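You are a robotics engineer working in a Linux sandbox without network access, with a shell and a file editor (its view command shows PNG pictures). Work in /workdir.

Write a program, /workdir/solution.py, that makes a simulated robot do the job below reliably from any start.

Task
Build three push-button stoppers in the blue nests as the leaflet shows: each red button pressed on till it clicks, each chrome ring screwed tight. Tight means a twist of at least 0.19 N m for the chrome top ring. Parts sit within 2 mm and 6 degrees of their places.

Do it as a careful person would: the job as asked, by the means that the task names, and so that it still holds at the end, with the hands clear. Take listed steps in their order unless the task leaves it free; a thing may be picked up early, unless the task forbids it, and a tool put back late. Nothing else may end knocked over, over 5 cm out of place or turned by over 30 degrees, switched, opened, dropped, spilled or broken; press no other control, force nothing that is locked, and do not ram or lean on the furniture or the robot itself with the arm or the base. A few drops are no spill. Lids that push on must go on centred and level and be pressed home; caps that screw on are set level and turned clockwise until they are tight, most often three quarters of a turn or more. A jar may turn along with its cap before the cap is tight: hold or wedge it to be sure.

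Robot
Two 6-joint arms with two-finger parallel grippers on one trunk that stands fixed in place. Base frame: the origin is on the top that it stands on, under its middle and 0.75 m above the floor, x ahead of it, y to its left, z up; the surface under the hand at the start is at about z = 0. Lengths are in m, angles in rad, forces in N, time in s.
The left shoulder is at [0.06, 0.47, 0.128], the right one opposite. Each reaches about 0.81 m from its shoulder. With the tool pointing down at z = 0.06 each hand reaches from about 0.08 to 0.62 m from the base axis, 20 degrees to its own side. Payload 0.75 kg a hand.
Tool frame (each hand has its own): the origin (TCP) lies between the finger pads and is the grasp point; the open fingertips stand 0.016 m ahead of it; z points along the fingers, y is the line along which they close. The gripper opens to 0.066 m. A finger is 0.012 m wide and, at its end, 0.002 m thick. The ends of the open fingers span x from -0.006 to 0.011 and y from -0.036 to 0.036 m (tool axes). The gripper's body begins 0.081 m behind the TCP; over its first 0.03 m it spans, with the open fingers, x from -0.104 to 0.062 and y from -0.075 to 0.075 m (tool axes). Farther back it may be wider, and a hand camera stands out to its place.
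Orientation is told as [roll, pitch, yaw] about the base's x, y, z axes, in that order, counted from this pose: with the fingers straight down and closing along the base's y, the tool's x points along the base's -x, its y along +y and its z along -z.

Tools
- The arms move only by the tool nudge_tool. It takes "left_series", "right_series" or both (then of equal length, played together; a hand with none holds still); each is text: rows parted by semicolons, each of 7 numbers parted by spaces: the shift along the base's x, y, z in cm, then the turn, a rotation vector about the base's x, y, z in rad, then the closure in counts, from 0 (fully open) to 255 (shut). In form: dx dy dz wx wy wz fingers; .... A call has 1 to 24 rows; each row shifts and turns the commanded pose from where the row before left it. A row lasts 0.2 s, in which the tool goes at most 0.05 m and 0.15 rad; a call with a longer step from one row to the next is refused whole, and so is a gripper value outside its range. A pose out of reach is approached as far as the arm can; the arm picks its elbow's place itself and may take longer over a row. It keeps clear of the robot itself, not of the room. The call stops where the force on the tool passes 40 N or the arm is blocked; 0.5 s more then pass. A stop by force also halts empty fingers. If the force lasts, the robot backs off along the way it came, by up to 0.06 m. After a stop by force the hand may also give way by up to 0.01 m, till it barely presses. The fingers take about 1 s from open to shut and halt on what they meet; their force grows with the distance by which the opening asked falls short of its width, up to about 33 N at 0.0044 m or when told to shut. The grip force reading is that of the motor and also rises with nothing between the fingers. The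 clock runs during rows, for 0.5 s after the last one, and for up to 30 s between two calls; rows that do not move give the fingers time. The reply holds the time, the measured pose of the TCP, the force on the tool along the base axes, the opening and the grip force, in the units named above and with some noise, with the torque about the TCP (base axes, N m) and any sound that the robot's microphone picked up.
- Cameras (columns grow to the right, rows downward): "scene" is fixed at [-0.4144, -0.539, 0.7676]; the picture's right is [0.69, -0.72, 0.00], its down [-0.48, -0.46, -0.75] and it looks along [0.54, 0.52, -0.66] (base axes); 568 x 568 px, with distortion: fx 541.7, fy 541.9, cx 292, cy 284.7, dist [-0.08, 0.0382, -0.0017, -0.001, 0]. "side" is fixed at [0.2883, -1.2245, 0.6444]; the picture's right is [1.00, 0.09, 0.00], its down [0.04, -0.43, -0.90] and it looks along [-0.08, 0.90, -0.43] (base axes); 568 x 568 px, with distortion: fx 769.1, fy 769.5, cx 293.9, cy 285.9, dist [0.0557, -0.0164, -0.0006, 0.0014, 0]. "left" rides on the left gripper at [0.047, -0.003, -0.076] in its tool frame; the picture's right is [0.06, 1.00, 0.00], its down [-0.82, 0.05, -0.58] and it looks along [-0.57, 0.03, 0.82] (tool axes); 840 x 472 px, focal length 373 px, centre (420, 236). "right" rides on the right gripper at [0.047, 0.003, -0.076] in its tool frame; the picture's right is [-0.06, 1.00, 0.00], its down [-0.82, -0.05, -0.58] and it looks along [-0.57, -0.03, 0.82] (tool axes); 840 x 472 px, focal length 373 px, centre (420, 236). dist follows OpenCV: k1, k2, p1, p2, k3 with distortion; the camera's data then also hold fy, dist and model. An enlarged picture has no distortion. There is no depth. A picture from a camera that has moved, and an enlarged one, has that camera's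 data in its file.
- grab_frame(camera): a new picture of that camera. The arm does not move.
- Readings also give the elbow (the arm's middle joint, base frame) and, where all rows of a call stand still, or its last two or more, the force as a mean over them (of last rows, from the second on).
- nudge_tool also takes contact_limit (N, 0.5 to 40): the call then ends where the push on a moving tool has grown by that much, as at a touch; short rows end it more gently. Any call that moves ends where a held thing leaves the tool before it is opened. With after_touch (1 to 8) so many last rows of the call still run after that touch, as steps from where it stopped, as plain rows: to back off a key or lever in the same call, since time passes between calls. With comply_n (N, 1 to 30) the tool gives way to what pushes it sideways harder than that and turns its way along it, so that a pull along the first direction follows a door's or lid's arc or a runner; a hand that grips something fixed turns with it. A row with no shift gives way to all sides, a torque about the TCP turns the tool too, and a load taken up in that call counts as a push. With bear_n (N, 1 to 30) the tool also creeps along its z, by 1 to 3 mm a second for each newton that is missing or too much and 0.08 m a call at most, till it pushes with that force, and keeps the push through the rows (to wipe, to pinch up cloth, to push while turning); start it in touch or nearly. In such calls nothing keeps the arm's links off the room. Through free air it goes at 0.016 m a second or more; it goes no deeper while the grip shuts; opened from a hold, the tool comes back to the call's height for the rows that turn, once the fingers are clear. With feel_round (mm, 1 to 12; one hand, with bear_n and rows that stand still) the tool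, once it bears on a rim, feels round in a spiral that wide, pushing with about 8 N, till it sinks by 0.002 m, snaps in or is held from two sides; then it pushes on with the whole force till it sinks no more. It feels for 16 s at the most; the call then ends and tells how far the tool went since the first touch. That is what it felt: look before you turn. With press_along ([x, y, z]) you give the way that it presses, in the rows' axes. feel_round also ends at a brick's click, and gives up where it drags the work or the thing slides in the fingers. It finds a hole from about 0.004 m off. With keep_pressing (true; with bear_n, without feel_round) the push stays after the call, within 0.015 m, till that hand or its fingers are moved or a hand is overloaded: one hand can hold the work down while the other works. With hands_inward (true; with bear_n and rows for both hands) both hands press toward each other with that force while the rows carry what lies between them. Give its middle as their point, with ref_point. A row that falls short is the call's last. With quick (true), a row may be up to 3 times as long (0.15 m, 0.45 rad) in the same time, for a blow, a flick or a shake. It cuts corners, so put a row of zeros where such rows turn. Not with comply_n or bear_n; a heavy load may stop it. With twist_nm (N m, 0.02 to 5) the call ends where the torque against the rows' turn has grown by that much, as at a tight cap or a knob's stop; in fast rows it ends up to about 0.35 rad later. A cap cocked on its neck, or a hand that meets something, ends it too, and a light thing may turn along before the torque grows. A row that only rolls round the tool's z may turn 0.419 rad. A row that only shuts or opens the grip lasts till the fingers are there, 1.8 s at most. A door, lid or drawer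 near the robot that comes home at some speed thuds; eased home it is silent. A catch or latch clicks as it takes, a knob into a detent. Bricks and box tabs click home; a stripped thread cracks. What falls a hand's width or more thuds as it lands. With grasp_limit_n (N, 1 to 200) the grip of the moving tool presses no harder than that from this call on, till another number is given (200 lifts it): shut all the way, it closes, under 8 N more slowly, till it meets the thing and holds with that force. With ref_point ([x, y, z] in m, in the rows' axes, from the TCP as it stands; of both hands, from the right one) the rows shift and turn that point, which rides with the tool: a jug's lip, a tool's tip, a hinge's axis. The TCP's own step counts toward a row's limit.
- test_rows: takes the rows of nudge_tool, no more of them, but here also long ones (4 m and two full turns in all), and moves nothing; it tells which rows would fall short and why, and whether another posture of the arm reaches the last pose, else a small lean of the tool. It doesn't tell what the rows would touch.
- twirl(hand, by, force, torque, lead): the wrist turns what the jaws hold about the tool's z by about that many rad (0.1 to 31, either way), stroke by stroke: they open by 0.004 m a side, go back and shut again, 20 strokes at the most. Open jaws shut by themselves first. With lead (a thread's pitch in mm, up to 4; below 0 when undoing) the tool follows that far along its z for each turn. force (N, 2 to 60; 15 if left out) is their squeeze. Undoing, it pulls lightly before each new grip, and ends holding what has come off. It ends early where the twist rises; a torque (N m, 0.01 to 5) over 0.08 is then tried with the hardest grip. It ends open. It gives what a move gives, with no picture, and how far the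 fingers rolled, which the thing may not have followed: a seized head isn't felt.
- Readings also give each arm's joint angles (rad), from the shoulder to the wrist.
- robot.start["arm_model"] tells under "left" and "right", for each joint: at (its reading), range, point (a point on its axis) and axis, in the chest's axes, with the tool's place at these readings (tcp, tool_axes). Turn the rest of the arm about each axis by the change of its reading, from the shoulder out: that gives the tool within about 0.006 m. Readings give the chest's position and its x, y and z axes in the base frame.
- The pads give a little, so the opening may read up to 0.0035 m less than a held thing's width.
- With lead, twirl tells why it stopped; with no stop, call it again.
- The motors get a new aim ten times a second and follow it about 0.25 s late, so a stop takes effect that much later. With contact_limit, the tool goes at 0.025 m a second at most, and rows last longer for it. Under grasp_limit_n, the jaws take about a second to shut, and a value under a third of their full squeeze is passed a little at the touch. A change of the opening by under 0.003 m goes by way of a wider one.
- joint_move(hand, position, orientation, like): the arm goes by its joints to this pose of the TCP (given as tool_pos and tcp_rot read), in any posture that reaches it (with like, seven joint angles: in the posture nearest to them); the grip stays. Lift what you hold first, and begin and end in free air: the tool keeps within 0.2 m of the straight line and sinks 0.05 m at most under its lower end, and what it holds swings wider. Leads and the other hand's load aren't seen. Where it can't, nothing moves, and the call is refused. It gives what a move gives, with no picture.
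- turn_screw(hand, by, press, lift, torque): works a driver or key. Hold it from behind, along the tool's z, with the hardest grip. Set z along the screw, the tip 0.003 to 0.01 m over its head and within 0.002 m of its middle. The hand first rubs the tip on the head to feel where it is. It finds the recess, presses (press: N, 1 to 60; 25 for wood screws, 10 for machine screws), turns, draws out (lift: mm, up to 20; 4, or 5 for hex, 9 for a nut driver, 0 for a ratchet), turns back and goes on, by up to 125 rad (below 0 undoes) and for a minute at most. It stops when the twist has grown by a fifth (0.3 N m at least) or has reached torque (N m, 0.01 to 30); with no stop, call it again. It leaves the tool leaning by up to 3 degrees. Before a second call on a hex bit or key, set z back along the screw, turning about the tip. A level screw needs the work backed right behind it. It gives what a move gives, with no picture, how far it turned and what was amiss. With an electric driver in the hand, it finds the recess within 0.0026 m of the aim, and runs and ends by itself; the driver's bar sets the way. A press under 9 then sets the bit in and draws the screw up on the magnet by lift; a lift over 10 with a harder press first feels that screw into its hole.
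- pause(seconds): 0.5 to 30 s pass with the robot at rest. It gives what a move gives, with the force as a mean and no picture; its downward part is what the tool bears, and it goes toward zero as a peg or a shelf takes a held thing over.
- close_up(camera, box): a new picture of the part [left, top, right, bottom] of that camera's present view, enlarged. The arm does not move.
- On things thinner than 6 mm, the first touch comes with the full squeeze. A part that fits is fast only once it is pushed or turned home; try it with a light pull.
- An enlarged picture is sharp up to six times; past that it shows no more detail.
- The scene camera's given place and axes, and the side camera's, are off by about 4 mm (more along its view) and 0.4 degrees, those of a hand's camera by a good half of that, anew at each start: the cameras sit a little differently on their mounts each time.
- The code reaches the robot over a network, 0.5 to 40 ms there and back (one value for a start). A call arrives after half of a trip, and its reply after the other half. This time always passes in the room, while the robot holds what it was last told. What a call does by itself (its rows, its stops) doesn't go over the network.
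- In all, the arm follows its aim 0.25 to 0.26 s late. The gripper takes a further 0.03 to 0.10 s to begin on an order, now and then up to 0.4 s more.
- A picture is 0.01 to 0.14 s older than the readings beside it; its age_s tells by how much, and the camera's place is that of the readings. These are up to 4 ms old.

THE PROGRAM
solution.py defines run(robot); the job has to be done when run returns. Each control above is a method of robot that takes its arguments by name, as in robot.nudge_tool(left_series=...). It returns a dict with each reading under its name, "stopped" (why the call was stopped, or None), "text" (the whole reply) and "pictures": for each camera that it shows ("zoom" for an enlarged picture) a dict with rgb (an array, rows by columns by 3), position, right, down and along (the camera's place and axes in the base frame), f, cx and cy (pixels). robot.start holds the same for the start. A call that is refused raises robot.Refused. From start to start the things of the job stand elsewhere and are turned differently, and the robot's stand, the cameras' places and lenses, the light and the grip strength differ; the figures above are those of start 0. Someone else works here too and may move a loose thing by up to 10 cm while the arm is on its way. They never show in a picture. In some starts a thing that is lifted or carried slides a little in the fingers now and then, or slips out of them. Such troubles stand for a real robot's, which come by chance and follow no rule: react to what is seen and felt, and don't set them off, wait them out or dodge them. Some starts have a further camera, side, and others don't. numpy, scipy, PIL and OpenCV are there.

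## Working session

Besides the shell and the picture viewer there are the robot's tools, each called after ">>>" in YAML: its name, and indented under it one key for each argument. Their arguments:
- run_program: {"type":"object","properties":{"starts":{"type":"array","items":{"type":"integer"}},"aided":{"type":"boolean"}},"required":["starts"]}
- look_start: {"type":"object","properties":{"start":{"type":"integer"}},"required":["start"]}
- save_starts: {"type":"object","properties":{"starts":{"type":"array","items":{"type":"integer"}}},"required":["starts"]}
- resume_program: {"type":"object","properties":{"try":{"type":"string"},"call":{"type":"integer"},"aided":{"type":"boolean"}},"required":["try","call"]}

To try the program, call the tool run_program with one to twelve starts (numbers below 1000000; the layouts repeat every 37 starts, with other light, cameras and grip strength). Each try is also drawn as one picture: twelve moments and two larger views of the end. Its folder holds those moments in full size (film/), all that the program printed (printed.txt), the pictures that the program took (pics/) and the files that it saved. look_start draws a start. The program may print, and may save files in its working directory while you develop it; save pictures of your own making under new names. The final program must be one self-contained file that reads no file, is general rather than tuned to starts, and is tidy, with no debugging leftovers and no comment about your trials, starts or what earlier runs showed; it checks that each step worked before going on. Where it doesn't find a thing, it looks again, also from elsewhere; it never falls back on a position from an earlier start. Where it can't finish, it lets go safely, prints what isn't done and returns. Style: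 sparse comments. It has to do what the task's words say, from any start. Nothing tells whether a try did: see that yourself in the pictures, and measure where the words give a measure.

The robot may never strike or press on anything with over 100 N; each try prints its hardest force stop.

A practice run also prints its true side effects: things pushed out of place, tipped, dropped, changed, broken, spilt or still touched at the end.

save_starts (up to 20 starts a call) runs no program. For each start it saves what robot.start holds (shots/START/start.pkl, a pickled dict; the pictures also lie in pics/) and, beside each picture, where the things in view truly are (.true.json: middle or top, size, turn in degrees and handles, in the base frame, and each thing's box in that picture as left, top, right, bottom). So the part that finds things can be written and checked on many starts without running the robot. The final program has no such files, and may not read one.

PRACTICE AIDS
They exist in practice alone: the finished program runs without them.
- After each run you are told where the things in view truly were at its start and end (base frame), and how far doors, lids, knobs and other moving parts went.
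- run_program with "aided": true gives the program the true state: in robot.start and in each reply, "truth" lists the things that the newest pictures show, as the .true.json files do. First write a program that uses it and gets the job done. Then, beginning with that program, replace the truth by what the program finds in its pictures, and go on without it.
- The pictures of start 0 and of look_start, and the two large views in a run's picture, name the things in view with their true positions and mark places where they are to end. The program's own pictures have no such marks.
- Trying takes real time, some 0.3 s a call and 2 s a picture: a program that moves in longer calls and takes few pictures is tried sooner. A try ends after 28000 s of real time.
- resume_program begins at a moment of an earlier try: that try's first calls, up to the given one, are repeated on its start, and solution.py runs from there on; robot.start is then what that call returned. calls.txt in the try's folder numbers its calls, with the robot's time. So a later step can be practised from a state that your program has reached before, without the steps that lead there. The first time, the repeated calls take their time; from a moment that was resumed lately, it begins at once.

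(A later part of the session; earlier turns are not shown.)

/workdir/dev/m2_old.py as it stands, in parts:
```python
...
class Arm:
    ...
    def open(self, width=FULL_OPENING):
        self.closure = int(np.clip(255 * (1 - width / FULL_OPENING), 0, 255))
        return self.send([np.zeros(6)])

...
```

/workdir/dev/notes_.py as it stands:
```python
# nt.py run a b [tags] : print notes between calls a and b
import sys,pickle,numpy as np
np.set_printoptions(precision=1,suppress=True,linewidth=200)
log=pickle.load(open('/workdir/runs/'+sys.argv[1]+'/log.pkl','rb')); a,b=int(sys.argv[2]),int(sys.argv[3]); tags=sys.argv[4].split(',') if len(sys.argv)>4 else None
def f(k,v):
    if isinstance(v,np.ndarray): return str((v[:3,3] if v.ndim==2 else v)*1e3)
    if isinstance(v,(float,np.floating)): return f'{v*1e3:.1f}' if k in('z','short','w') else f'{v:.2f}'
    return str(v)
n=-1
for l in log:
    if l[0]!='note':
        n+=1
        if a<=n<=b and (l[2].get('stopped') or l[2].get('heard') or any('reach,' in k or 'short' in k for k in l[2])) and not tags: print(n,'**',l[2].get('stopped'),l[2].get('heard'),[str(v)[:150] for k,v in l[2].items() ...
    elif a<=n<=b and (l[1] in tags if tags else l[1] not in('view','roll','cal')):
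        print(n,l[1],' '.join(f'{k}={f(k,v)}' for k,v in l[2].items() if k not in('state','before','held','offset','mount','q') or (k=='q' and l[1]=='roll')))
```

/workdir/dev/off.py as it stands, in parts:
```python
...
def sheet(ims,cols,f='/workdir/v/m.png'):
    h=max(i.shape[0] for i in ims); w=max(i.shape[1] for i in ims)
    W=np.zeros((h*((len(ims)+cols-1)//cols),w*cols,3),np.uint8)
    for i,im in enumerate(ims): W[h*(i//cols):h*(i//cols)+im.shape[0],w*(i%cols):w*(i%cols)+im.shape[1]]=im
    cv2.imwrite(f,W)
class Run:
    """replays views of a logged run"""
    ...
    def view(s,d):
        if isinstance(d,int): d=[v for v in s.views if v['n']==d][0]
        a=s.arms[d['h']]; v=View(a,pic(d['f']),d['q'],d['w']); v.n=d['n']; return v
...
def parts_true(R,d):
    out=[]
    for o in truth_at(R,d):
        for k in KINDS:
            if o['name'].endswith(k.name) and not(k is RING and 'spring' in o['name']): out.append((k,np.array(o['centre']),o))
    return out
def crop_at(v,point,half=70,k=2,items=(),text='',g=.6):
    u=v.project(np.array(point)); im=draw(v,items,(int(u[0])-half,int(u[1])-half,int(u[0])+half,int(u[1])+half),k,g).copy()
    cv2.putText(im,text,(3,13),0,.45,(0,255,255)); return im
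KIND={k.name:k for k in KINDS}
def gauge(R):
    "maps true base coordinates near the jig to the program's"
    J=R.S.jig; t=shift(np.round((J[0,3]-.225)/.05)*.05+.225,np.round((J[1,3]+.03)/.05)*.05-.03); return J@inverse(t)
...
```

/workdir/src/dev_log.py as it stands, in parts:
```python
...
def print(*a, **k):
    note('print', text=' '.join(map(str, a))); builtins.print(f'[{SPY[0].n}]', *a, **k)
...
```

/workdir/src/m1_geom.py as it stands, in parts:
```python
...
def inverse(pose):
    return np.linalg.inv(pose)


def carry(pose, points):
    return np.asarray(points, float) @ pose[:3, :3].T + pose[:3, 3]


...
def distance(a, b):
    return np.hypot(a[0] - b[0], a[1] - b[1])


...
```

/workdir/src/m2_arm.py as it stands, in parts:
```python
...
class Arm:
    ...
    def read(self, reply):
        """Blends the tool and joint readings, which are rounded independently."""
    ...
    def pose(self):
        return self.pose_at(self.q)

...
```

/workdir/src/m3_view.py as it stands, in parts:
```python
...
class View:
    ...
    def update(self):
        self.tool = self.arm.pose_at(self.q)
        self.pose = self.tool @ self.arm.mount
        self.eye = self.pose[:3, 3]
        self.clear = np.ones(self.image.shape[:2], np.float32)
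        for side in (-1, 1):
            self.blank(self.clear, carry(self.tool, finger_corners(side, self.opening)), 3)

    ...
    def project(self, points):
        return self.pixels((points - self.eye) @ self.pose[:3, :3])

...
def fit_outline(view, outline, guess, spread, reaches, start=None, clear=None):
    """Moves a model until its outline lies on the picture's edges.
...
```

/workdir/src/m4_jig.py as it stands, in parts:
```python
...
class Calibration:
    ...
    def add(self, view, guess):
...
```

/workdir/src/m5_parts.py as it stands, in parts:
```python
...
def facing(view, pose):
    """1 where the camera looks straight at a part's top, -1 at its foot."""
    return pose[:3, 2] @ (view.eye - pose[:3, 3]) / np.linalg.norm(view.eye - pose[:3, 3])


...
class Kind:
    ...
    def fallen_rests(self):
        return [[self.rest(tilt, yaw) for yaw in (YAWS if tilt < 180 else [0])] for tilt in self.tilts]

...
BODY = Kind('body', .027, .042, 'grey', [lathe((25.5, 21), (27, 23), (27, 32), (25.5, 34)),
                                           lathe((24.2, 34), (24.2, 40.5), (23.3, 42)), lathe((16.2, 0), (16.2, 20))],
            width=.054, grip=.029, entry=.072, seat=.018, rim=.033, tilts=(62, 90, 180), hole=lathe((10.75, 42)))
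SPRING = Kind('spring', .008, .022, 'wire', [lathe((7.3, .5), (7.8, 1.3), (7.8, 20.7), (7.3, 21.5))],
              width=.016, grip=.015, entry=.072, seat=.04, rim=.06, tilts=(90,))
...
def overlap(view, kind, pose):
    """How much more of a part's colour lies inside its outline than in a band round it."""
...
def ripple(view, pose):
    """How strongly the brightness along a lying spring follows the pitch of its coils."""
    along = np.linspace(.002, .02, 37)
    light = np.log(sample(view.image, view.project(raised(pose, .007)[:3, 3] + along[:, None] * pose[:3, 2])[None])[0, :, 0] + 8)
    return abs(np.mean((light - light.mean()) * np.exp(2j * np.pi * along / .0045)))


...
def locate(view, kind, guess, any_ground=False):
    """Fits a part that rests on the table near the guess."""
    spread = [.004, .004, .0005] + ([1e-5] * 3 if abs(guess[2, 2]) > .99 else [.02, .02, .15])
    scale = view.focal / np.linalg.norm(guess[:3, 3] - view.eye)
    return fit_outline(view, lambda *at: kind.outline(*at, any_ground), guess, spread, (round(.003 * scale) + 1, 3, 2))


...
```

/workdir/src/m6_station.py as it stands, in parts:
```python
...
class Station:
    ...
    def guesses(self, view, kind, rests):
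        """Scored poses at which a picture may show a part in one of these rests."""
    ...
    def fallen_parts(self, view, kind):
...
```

View /workdir/runs/020_start6/film.png

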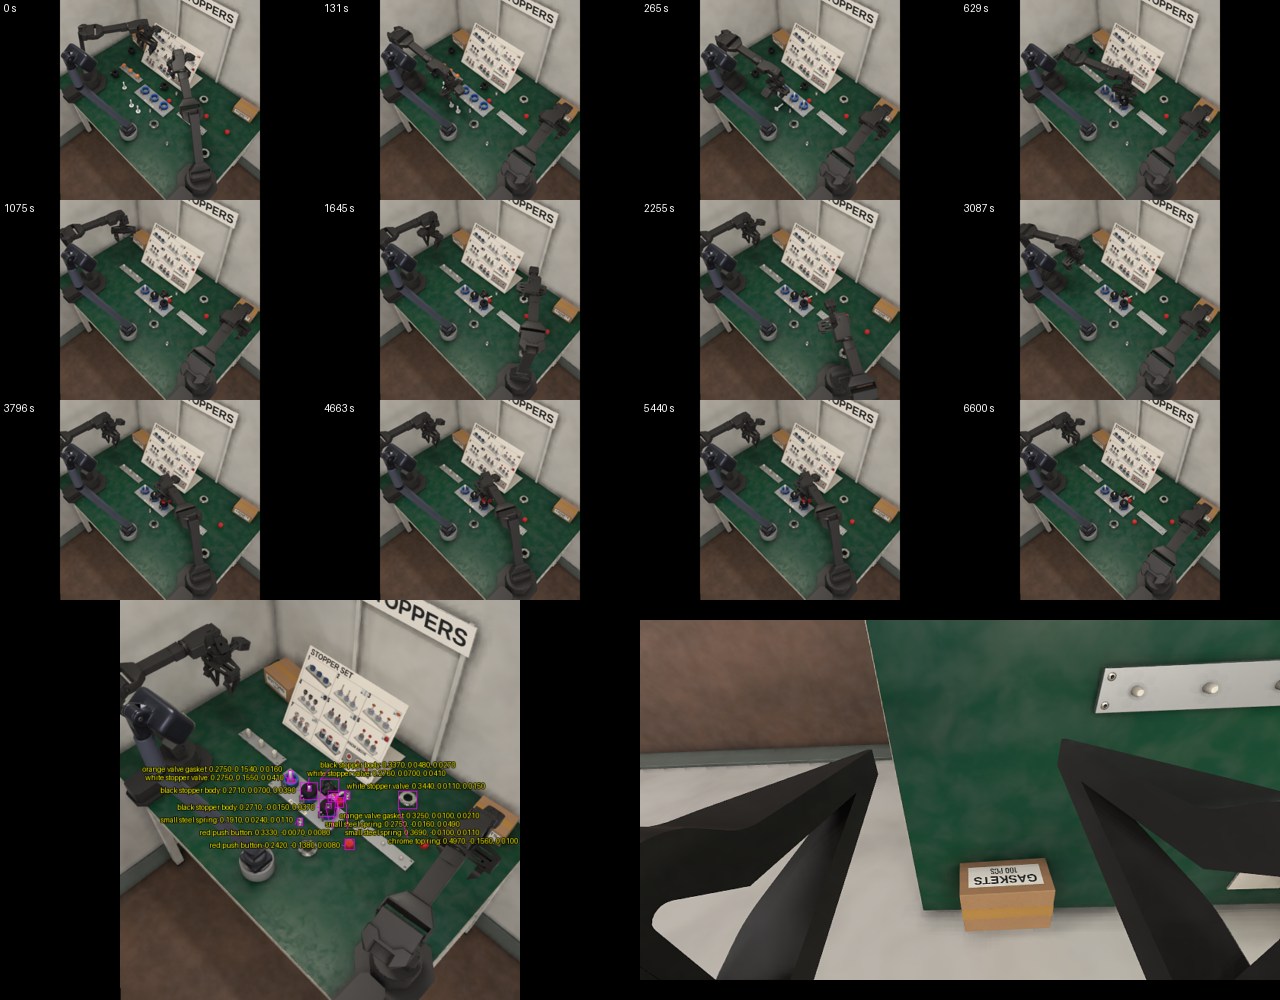

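```bash
cd /workdir; python3 dev/notes_.py 020_start6 402 525 | cut -c1-170 | head -60; cat > dev/g2.py <<'EOF'
# truth of one kind through a span of calls: g2.py run a b kinds
exec(open('/workdir/dev/off.py').read())
R=Run(sys.argv[1]); a,b=int(sys.argv[2]),int(sys.argv[3]); last={}
for d in R.views:
    if a<=d['n']<=b:
        s=[f"{k.name[:3]}({c[0]*1e3:.0f},{c[1]*1e3:.0f},{c[2]*1e3:.0f} t{o.get('tilt')} y{o['yaw']:.0f})" for k,c,o in parts_true(R,d) if k.name in sys.argv[4].split(',')]
        new=[x for x in s if x not in last]; last.update(dict.fromkeys(s))
        if new: print(d['n'],' '.join(new))
EOF
python3 dev/g2.py 020_start6 396 545 valve,body
```

```text
402 inspect> kind=body index=0 ok=False stem=[0.7 0.  0. ]
402 print text=the left arm was stopped on its way: injected slip
402 fit kind=body at=[226.1 404.   20.9] index=0 quality=0.68
402 pick kind=body arm=left yaw=6.02 lean=0 put_yaw=0 cost=3.96 grip=0.03 target=[273.6 -16.8  18. ]
405 sight> ok=True pose=[225.7 404.   -0.5] kind=body
408 sight> ok=True pose=[226.2 403.9  -0.3] kind=body
412 descend> short=0.0 z=28.7 miss=[ 0.3 -0.3  0. ]
414 hold kind=body slid=False d=[ -0.4   0.1   0.1  -3.4 -15.6   6.9]
418 hold kind=body slid=False d=[-0.1  0.1  0.  -1.4 -3.4 -0. ]
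420 hold kind=body slid=False d=[ 0.7 -0.  -0.6  2.6 11.1  4.2]
424 line_up> miss=[ 0.  -0.3  2.8] tilt=[-2.9 -9.1 -2.3]
425 hold kind=body slid=False d=[ 0.   0.   0.  -0.2  1.1 -0.3]
438 descend> short=18.7 z=34.7 miss=[-1.1 -1.  18.7]
440 hold kind=body slid=True d=[ -2.    0.1   0.   -0.1 -56.4 -11.1]
442 hold kind=body slid=False d=[-0.  -0.  -0.   0.2 -0.4 -0. ]
445 line_up> miss=[0.1 0.5 3.1] tilt=[ 0.5 -7.  -1.6]
446 hold kind=body slid=False d=[-0.1 -0.  -0.  -0.  -3.6  1.2]
458 descend> short=17.4 z=33.4 miss=[-1.9 -1.6 17.4]
460 hold kind=body slid=True d=[  -3.6    0.    -0.7   -3.9 -128.7   13.5]
462 hold kind=body slid=False d=[-0.1  0.1  0.  -0.6 -0.9 -0.9]
465 line_up> miss=[-0.2  0.   2.9] tilt=[ 5.6 -0.8 -2.5]
466 hold kind=body slid=False d=[-0.   0.  -0.  -0.5 -0.8 -0.5]
478 descend> short=17.1 z=33.2 miss=[-2.6 -1.3 17.2]
480 hold kind=body slid=False d=[ -0.7  -0.1  -0.3   5.1 -33.6 -15.4]
482 hold kind=body slid=False d=[ 0.   0.  -0.1 -0.1 -0.2 -0.5]
486 line_up> miss=[ 0.5 -0.   1.3] tilt=[11.3  3.1  3.9]
487 hold kind=body slid=False d=[ 0.   0.  -0.   0.5  0.6 -0.4]
500 descend> short=9.5 z=25.5 miss=[-1.  -0.   9.5]
502 hold kind=body slid=False d=[ -0.4   0.    0.   -0.4 -13.3  -0.4]
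504 hold kind=body slid=False d=[ 0.  -0.   0.1 -0.   0.1  0.5]
507 line_up> miss=[-0.2  0.3  0.6] tilt=[ 2.4 -4.1  1. ]
508 hold kind=body slid=False d=[ 0.  -0.   0.   0.3  1.1 -0. ]
521 descend> short=13.7 z=29.6 miss=[-1.6 -0.7 13.6]
523 hold kind=body slid=False d=[ -0.4   0.   -0.5  -6.7 -21.   17.2]
523 recover kind=body
399 val(276,-15,41 t0 y176) bod(461,511,21 t0 y136) val(275,70,41 t0 y114) bod(223,409,21 t0 y-136) val(275,155,41 t0 y71) bod(301,19,33 t6 y-73)
418 bod(221,410,111 t0 y-136)
420 bod(273,-16,107 t1 y-91)
425 bod(272,-15,98 t1 y-90)
440 val(276,-15,41 t0 y-180) bod(272,-17,110 t4 y-90)
442 bod(274,-14,109 t2 y-91)
446 bod(272,-15,99 t2 y-91)
460 val(275,-15,41 t0 y179) bod(272,-14,111 t7 y-91) bod(301,18,33 t6 y-74)
462 bod(273,-15,106 t1 y-90)
466 bod(271,-15,99 t1 y-90)
480 val(275,-15,41 t0 y171) bod(272,-14,109 t7 y-90) bod(300,18,33 t6 y-74)
482 bod(271,-16,109 t5 y-91)
487 bod(271,-16,97 t5 y-91)
502 val(275,-15,41 t0 y176) bod(269,-18,110 t6 y-91) bod(302,20,33 t6 y-74)
504 bod(274,-13,104 t6 y-102)
508 bod(272,-13,96 t6 y-102)
523 val(285,-12,65 t0 y168) bod(281,-11,107 t2 y-102) bod(303,22,33 t6 y-76)
527 val(306,14,61 t45 y156) bod(357,205,109 t1 y-135) bod(309,32,31 t0 y-73)
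535 bod(357,206,34 t1 y-135)
543 bod(359,205,21 t0 y-135)
```

```bash
cd /workdir; cat dev/s1.py; cat dev/n9.py; python3 dev/s1.py 2>&1 | cut -c1-260 | tail -40
```

```text
import pickle,glob,sys,numpy as np
for d in sorted(glob.glob('runs/015_start*')+glob.glob('runs/018_start*')+glob.glob('runs/019_start*')):
    L=pickle.load(open(d+'/log.pkl','rb')); out=[]; k=0; npick=0; t=0
    for l in L:
        if l[0]!='note': t=l[2].get('time_s',t); continue
        if l[1]=='pick': k=0; npick+=1
        if l[1]=='hold':
            dd=l[2].get('d')
            if dd is not None and np.linalg.norm(dd[:3])>.0028 and k>0: out.append(f"{npick}:{l[2]['kind']}@{k} {np.round(dd[:3]*1000).astype(int).tolist()}")
            k+=1
        if l[1]=='print' and 'slipped' in l[2]['text']: out.append(f'{npick}:SLIP@{k}')
    print(d[5:],npick,'; '.join(out))
import sys,pickle,glob,collections,numpy as np
np.set_printoptions(precision=2,suppress=True,linewidth=200)
D=collections.defaultdict(list)
for r in sorted(glob.glob('/workdir/runs/'+sys.argv[1]+'*')):
    log=pickle.load(open(r+'/log.pkl','rb')); n=-1; kind=None; phase=None; out=[]; ang=[]
    for l in log:
        if l[0]!='note':
            n+=1
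            if l[2].get('stopped'): out.append(f'{n} STOP {l[2]["stopped"][:50]}')
            h=l[2].get('heard')
            if h and 'snap' not in str(h): out.append(f'{n} heard {h}')
            continue
        t,x=l[1],l[2]
        if t=='pick': kind=x['kind']; phase='pick'; stop=x['target'][2]<.005; D['stopover'].append(stop); nh=0
        elif t=='hold':
            nh+=1
            if x['slid'] and nh>1 and abs(x['d'][:3]).max()>.002 or abs(x['d'][3:]).max()>.07: out.append(f'{n} {kind} h{nh} slid {(x["d"]*[1e3,1e3,1e3,57,57,57]).round(1).tolist()}')
        elif t=='line_up>' and phase!='screw': phase='put'
        elif t=='tighten': phase='screw'; ang=[]
        elif t=='descend>':
            D[kind,phase].append(x['short']*1e3)
            if x['short']>(.005 if phase=='put' and not stop else .003): out.append(f'{n} {kind} {phase} short {x["short"]*1e3:.1f}')
        elif t=='inspect>' and not x['ok']: out.append(f'{n} {kind} inspect fails')
        elif t=='screw>': ang.append(x['angle']); tw=x['twists']
        elif t=='tighten>': D['angle'].append(sum(ang)); D['twist'].append(abs(tw[-1])*1e3); D['strokes'].append(len(ang))
        elif t=='press>' and not x['ok']: out.append(f'{n} no snap')
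    print(r[-7:],' | '.join(out))
for k,v in D.items(): print(k,len(v),np.percentile(np.array(v,float),[0,10,50,90,100]), np.mean(v).round(2))
015_start0 24 
015_start1 21 
015_start2 19 
015_start3 19 
015_start4 20 
015_start5 20 
015_start6 21 
015_start7 25 
018_start10 18 1:valve@6 [-1, 0, 3]; 12:spring@2 [5, 0, -8]
018_start11 20 6:gasket@1 [-4, 0, 1]; 12:spring@1 [-1, 0, 3]
018_start12 20 1:valve@1 [2, 0, -3]
018_start13 25 9:gasket@1 [-2, 0, 1]; 12:body@1 [-1, 0, 6]; 16:spring@2 [-2, 0, 2]
018_start14 22 18:button@1 [2, 0, -2]; 18:button@2 [-2, 0, 3]
018_start15 20 8:body@2 [1, 0, 4]; 20:ring@1 [0, 0, 5]
018_start16 20 8:body@1 [-1, 0, 9]
018_start17 21 13:spring@2 [2, 1, -2]
018_start18 33 
018_start19 21 15:spring@2 [1, 0, -3]; 17:button@1 [-2, 0, 5]; 17:button@2 [1, 0, -5]
018_start8 19 
018_start9 22 19:button@2 [2, 0, 3]
019_start0 15 3:valve@1 [1, 0, -2]
019_start12 14 
019_start14 15 
019_start16 15 
019_start19 15 2:spring@1 [-1, 0, 3]; 14:valve@1 [2, 0, -3]
019_start3 15 
019_start5 14 
019_start9 15 
```

```bash
cd /workdir; cat > dev/g3.py <<'EOF'
# overhead views of hints: what the fallen search gives, true or ghost
exec(open('/workdir/dev/off.py').read())
from multiprocessing import Pool
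def exams(R):
    V={d['i']:d for d in R.views}; cur=None; state=None
    for i,l in enumerate(R.log):
        if l[:2]==('note','fit'): state=l[2]['state']; cur=None
        if l[:2]==('note','examine'): cur=l[2]
        elif i in V and cur: yield V[i],KIND[cur['kind']],cur['at'],state; cur=None
def work(name):
    R=Run(name); out=[]; seen=set()
    for d,k,at,state in exams(R):
        key=(k.name,*np.round(at[:2]/.015))
        if key in seen: continue
        seen.add(key); v=R.view(d); R.S.fitted[:]=state['fitted']
        T=[(distance(carry(gauge(R),c),at),o) for kk,c,o in parts_true(R,d) if kk is k]; T=min(T,key=lambda t:t[0]) if T else (9,None)
        true=T[0]<.025 and T[1]['centre'][2]<.045 and T[1].get('tilt',0)>20
        C=sorted([p for p in R.S.fallen_parts(v,k) if distance(p.middle,at)<.03],key=lambda p:-p.quality)
        s=f"{k.name} {'TRUE ' if true else 'ghost'} {name[9:]}:{d['n']}"
        if C:
            p=C[0]; f=locate(v,k,p.pose); s+=f" q{p.quality:.2f} sup{f.support:.2f} tilt{np.degrees(np.arccos(p.pose[2,2].clip(-1,1))):.0f}"+(f" rip{ripple(v,p.pose):.2f} fac{facing(v,p.pose):.2f}" if k is SPRING else '')
        if true: s+=f" (t{T[1]['tilt']})"
        out.append((k.name,not true,s,crop_at(v,at,70,1,[(k.outline,C[0].pose,(0,0,255))] if C else [],text=f"{name[9:]}:{d['n']} {'T' if true else 'g'} {C[0].quality if C else 0:.2f}"),bool(C)))
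    return out
if __name__=='__main__':
    O=sorted(sum(Pool(2).map(work,[os.path.basename(d) for d in sorted(glob.glob('/workdir/runs/020_start*'))]),[]),key=lambda r:r[:2])
    for r in O:
        if r[4] or not r[1]: print(r[2])
    print(sum(not r[4] for r in O),'of',len(O),'without candidate')
    sheet([r[3] for r in O if r[4] or not r[1]],10)
EOF
time python3 dev/g3.py
```

```text
body TRUE  10:384 q0.75 sup0.69 tilt180 (t180)
body TRUE  10:418 q0.62 sup0.40 tilt93 (t90)
body TRUE  13:595 q0.59 sup0.45 tilt180 (t180)
body TRUE  13:631 q0.51 sup0.22 tilt180 (t90)
body TRUE  13:654 q0.40 sup0.19 tilt63 (t62)
body TRUE  13:664 q0.31 sup0.13 tilt62 (t62)
body TRUE  13:692 q0.45 sup0.23 tilt62 (t62)
body TRUE  13:740 q0.68 sup0.55 tilt180 (t180)
body TRUE  13:770 q0.34 sup0.14 tilt62 (t90)
body TRUE  13:780 q0.43 sup0.21 tilt91 (t90)
body TRUE  13:947 q0.34 sup0.16 tilt90 (t90)
body TRUE  4:557 q0.42 sup0.54 tilt180 (t167)
body TRUE  4:780 q0.33 sup0.28 tilt61 (t167)
body TRUE  4:794 q0.46 sup0.54 tilt180 (t167)
body TRUE  4:830 q0.64 sup0.43 tilt89 (t90)
body TRUE  6:715 q0.13 sup0.16 tilt62 (t62)
body TRUE  6:785 q0.15 sup0.18 tilt63 (t62)
body TRUE  7:459 q0.60 sup0.38 tilt62 (t180)
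body TRUE  7:537 q0.61 sup0.33 tilt180 (t180)
body TRUE  7:568 q0.52 sup0.44 tilt89 (t90)
body ghost 13:864 q0.19 sup0.32 tilt63
body ghost 7:664 q0.73 sup0.69 tilt180
button TRUE  10:910 q0.92 sup0.97 tilt180 (t180)
button TRUE  10:944 q0.92 sup0.92 tilt90 (t89)
button TRUE  10:984 q0.83 sup0.90 tilt180 (t180)
gasket TRUE  18:521 q0.80 sup0.98 tilt91 (t90)
gasket ghost 13:288 q0.33 sup0.20 tilt89
spring TRUE  10:756 q0.64 sup0.42 tilt90 rip0.43 fac-0.10 (t90)
spring TRUE  18:887 q0.69 sup0.50 tilt90 rip0.38 fac0.17 (t90)
spring TRUE  18:970 q0.78 sup0.43 tilt90 rip0.21 fac0.19 (t90)
spring TRUE  18:1005 q0.75 sup0.58 tilt90 rip0.11 fac-0.04 (t90)
spring ghost 13:1011 q0.57 sup0.41 tilt90 rip0.11 fac-0.14
spring ghost 13:1025 q0.44 sup0.30 tilt90 rip0.16 fac-0.12
valve TRUE  1:80 q0.76 sup0.93 tilt102 (t100)
valve TRUE  10:82 q0.73 sup0.75 tilt100 (t100)
valve TRUE  10:112 q0.79 sup0.78 tilt100 (t100)
valve TRUE  13:154 q0.83 sup0.84 tilt99 (t100)
valve TRUE  13:190 q0.90 sup0.96 tilt98 (t100)
valve TRUE  18:191 q0.86 sup0.94 tilt97 (t100)
valve TRUE  18:284 q0.86 sup0.95 tilt97 (t100)
valve TRUE  18:439 q0.91 sup0.99 tilt97 (t100)
valve TRUE  4:165 q0.64 sup0.79 tilt100 (t90)
valve TRUE  4:201 q0.80 sup0.79 tilt99 (t100)
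valve TRUE  6:160 q0.71 sup0.90 tilt101 (t100)
valve TRUE  6:192 q0.82 sup0.89 tilt98 (t100)
valve TRUE  7:221 q0.64 sup0.65 tilt100 (t100)
valve ghost 2:310 q0.23 sup0.26 tilt100
valve ghost 2:1478 q0.22 sup0.24 tilt100
36 of 84 without candidate
real	1m45.419s
user	3m14.928s
sys	0m1.406s
```

View /workdir/v/m.png

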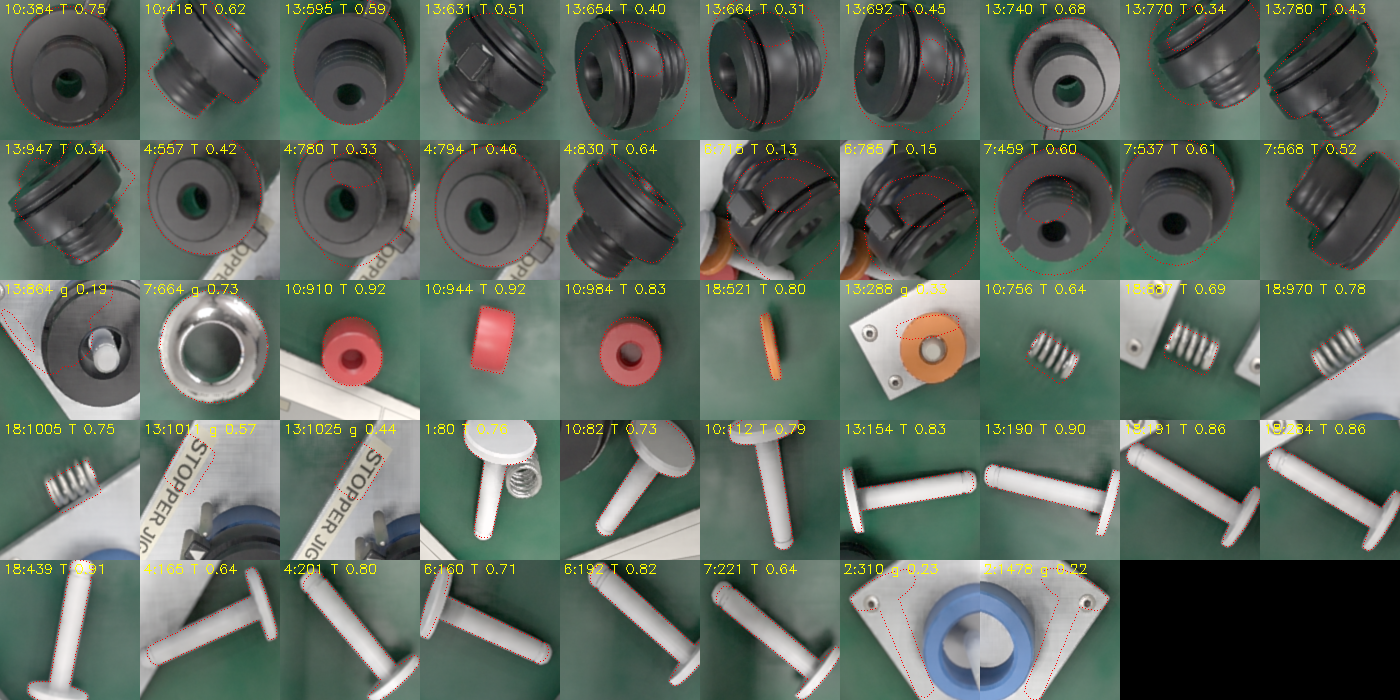

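```bash
cd /workdir; python3 dev/n9.py 018 | cut -c1-330; for d in runs/018_*; do echo -n "${d:14}: "; grep -v '^end' $d/printed.txt | cut -c1-60 | head -4 | tr '\n' '|'; echo; done
```

```text
start10 88 valve put short 8.6 | 97 valve h7 slid [-1.5, -0.0, 3.3, -0.2, 3.5, 0.1] | 498 spring h2 slid [0.2, 0.0, -2.1, 0.0, 0.3, -0.0] | 500 spring h3 slid [5.4, -0.4, -7.9, 0.0, 2.7, -0.0]
start11 270 gasket h2 slid [-4.1, -0.0, 0.9, 0.1, 3.8, -0.0] | 305 body h3 slid [-0.1, 0.1, 0.1, 0.0, -0.1, 5.2] | 452 body inspect fails | 469 spring h2 slid [-1.2, -0.3, 2.7, 0.1, -1.8, 0.0]
start12 84 valve h2 slid [1.7, -0.1, -2.7, 0.0, -0.9, -0.0] | 318 body inspect fails
start13 258 gasket h2 slid [-2.4, 0.2, 1.5, -0.0, 2.0, -0.0] | 329 body h2 slid [-0.9, -0.1, 5.8, 0.1, -2.7, -3.5] | 499 spring h3 slid [-1.7, -0.1, 2.3, -0.0, 0.1, -0.0] | 768 ring inspect fails
start14 608 button h2 slid [2.2, 0.1, -2.2, 0.0, 1.4, -0.0] | 612 button h3 slid [-2.1, -0.1, 2.5, -0.0, -0.1, -0.0]
start15 323 body h3 slid [0.5, 0.1, 3.7, 0.1, 0.8, -1.0] | 407 body h3 slid [-0.4, -0.0, 0.3, -0.1, -0.3, 13.3] | 411 body h4 slid [0.1, -0.0, 0.1, 0.1, 0.2, -13.1] | 419 body h5 slid [-0.2, 0.0, -0.0, -0.1, -0.3, 14.0] | 423 body h6 slid [0.1, -0.0, -0.1, 0.2, 0.0, -13.9] | 830 ring h2 slid [-0.3, 0.1, 4.6, -0.0, -1.8, 0.0]
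start16 271 body h2 slid [-0.7, -0.2, 9.0, 0.4, -0.6, 0.6]
start17 244 gasket h2 slid [-2.7, 0.1, -0.5, -0.0, -1.6, 0.0] | 442 spring h3 slid [1.6, 0.6, -2.5, -0.1, 0.6, 0.0]
start18 339 body put short 3.1
start19 501 spring inspect fails | 521 spring h3 slid [1.5, -0.4, -3.3, 0.0, 2.2, -0.0] | 582 button h2 slid [-1.6, 0.1, 4.7, 0.0, -0.1, -0.0] | 586 button h3 slid [1.4, 0.0, -4.6, -0.0, 0.1, 0.0]
_start8 360 body inspect fails
_start9 605 button h3 slid [2.4, -0.1, 2.9, 0.1, 2.4, -0.0]
stopover 261 [0. 0. 0. 0. 1.] 0.03
('valve', 'pick') 36 [-4.81 -0.77  0.07  0.74  2.01] -0.2
('valve', 'put') 37 [1.07 1.58 2.11 3.08 8.64] 2.36
('gasket', 'pick') 37 [-0.84 -0.44  0.02  0.72  1.24] 0.08
('gasket', 'put') 37 [-1.95 -1.28 -0.06  0.9   1.14] -0.15
('body', 'pick') 42 [-5.67 -1.05 -0.    0.6   0.76] -0.36
('body', 'put') 42 [-0.31  1.11  1.78  2.18  3.13] 1.71
('spring', 'pick') 35 [-1.57 -1.03 -0.16  0.67  1.06] -0.21
('spring', 'put') 35 [-3.37 -1.04 -0.07  0.73  1.55] -0.13
('button', 'pick') 35 [-1.56 -1.21 -0.01  0.88  1.56] -0.07
('button', 'put') 35 [0.2  1.05 1.73 2.21 2.63] 1.66
('ring', 'pick') 35 [-2.84 -1.11 -0.13  0.61  1.02] -0.27
('ring', 'put') 35 [0.77 1.15 1.97 3.19 3.86] 2.13
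('ring', 'screw') 70 [-1.99 -1.09 -0.13  0.82  1.78] -0.11
angle 35 [9.34 9.38 9.46 9.57 9.73] 9.48
twist 35 [0.37 0.39 0.42 0.6  0.71] 0.45
strokes 35 [2. 2. 2. 2. 2.] 2.0
10: 
11: [409] a body is not where it was|
12: [331] a body is not where it was|[336] a body does not lie as expected|
13: [166] a gasket is not where it was|[171] a gasket is not where it was|[176] a gasket is not where it was|[284] a body is not where it was|
14: [305] a body is not where it was|[396] a body cannot be taken that way|[402] a body is not where it was|
15: [447] a spring cannot be taken that way|
16: [156] a gasket is not where it was|[381] a spring is not where it was|
17: [189] a gasket does not lie as expected|[229] a gasket is not where it was|
18: [529] a spring is not where it was|[533] a spring is out of reach|[548] a spring is not where it was|[632] a spring is not where it was|
19: [181] a gasket is not where it was|[402] a body does not lie as expected|
8: [436] a spring is not where it was|
9: [168] a gasket is not where it was|[272] a body is not where it was|[282] a body is not where it was|[287] a body is not where it was|
```

```bash
cd /workdir; cat > dev/g4.py <<'EOF'
# failed sights of normal runs: was a part of that kind ever there?
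exec(open('/workdir/dev/off.py').read())
for name in [os.path.basename(d) for d in sorted(glob.glob('/workdir/runs/'+sys.argv[1]+'*'))]:
    R=Run(name); n=-1; ever=[]; out=[]; G=gauge(R)
    for l in R.log:
        if l[0]!='note':
            n+=1
            for o in l[2].get('truth') or []: ever.append((n,o['name'],carry(G,o['centre']),o))
        elif l[1]=='fit': cur=l[2]
        elif l[1]=='print' and ('where it was' in l[2]['text'] or 'expected' in l[2]['text'] or 'that way' in l[2]['text']):
            was=[e for e in ever if distance(e[2],cur['at'])<.012]; same=[e for e in was if e[1].endswith(cur['kind'])]
            now=[e for e in same if e[0]>=n-6]
            loc=carry(inverse(R.S.jig),cur['at'])*1e3
            out.append(f"{n}:{cur['kind']} q{cur['quality']:.2f} {'STILL' if now else 'moved' if same else 'ghost:'+(was[-1][1].split()[-1] if was else '-')} {l[2]['text'].split()[-1]} j{loc.round().astype(int).tolist()}")
    print(name[9:],' | '.join(out))
EOF
python3 dev/g4.py 018
```

```text
10 
11 409:body q0.82 STILL was j[-99, 330, 21]
12 331:body q1.00 moved was j[-37, 471, 21] | 336:body q0.57 STILL expected j[-73, 416, 21]
13 166:gasket q0.99 STILL was j[40, 210, 36] | 171:gasket q1.05 STILL was j[40, 280, 36] | 176:gasket q1.30 STILL was j[40, 350, 36] | 284:body q0.74 moved was j[121, -56, 21] | 735:ring q0.66 STILL was j[-119, -362, 9] | 843:ring q0.80 STILL was j[-120, -363, 10]
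14 305:body q0.87 STILL was j[-64, 339, 21] | 396:body q0.91 STILL way j[-64, 339, 21] | 402:body q0.91 STILL was j[-64, 338, 20]
15 447:spring q0.93 STILL way j[-11, -390, 11]
16 156:gasket q0.66 ghost:- was j[50, 190, 8] | 381:spring q0.62 ghost:- was j[40, -351, 17]
17 189:gasket q1.13 STILL expected j[-155, 30, 2] | 229:gasket q1.13 STILL was j[39, 279, 36]
18 529:spring q0.64 ghost:- was j[71, -168, 11] | 548:spring q0.60 ghost:- was j[62, 23, 11] | 632:spring q0.54 ghost:- was j[100, 8, 11] | 640:spring q0.61 ghost:- was j[-26, -158, 11] | 649:spring q0.62 ghost:- was j[4, -41, 21] | 655:spring q0.82 ghost:- was j[-1, 154, 11] | 681:spring q0.57 ghost:- was j[59, 8, 11] | 695:spring q0.60 ghost:- was j[70, -4, 11] | 789:spring q0.60 ghost:- was j[3, 134, 11] | 795:spring q0.59 ghost:- was j[12, -230, 11] | 806:spring q0.56 STILL was j[36, -166, 11] | 826:spring q0.57 ghost:- was j[17, 133, 11] | 906:spring q0.51 ghost:- was j[-36, 80, 21] | 912:spring q0.86 ghost:- was j[50, 109, 11] | 987:spring q0.50 ghost:- was j[-26, -157, 11] | 1067:spring q0.54 ghost:- was j[26, 153, 11] | 1134:ring q0.94 STILL was j[179, -389, 9]
19 181:gasket q0.85 STILL was j[40, 209, 36] | 402:body q0.69 STILL expected j[-113, 391, 21]
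8 436:spring q1.00 moved was j[76, -34, 11]
9 168:gasket q1.21 STILL was j[40, 210, 36] | 272:body q0.92 STILL was j[107, 100, 20] | 282:body q0.92 STILL was j[-72, 238, 21] | 287:body q0.94 STILL was j[-72, 238, 20]
```

```bash
cd /workdir; cat > dev/g5.py <<'EOF'
# fallen bodies from above: colour masks and wider fits
exec(open('/workdir/dev/g3.py').read().split('def work')[0])
def wide(view,kind,guess):
    spread=[.008,.008,.0005]+([1e-5]*3 if abs(guess[2,2])>.99 else [.02,.02,.3])
    return fit_outline(view,kind.outline,guess,spread,(14,10,6,4,3,2))
def work(name):
    R=Run(name); out=[]; seen=set()
    for d,k,at,state in exams(R):
        key=(k.name,*np.round(at[:2]/.015))
        if key in seen or k is not BODY: continue
        seen.add(key); v=R.view(d)
        T=[(distance(carry(gauge(R),c),at),o) for kk,c,o in parts_true(R,d) if kk is k]; T=min(T,key=lambda t:t[0]) if T else (9,None)
        if not(T[0]<.025 and T[1]['centre'][2]<.045 and T[1].get('tilt',0)>20): continue
        C=[]
        for rests in k.fallen_rests():
            G=sorted([(overlap(v,k,g),i,g) for i,(s,g) in enumerate(R.S.guesses(v,k,rests)) if distance(carry(g,[0,0,.021]),at)<.03],reverse=True)[:6]
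            for o,_,g in G:
                f=wide(v,k,g); C.append((overlap(v,k,f.pose)-.3*(1-f.support),f.support,o,f.pose))
        C.sort(key=lambda c:-c[0]); c=C[0]
        im=crop_at(v,at,85,1,[(k.outline,c[3],(0,0,255))],text=f"{name[9:]}:{d['n']} t{T[1]['tilt']}/{np.degrees(np.arccos(c[3][2,2].clip(-1,1))):.0f} {c[0]:.2f} {c[1]:.2f}")
        u=v.project(at).astype(int); m=cv2.copyMakeBorder(np.dstack([v.colours['grey'],v.colours['mat'],v.colours['steel']]),200,200,200,200,0)[u[1]+115:u[1]+285,u[0]+115:u[0]+285]
        out.append(np.vstack([im,(m*255).astype(np.uint8)]))
    return out
if __name__=='__main__':
    sheet(sum(Pool(2).map(work,['020_start%d'%s for s in (13,10,4,6,7)]),[]),8)
EOF
time python3 dev/g5.py
```

```text
real	0m34.815s
user	1m1.615s
sys	0m1.121s
```

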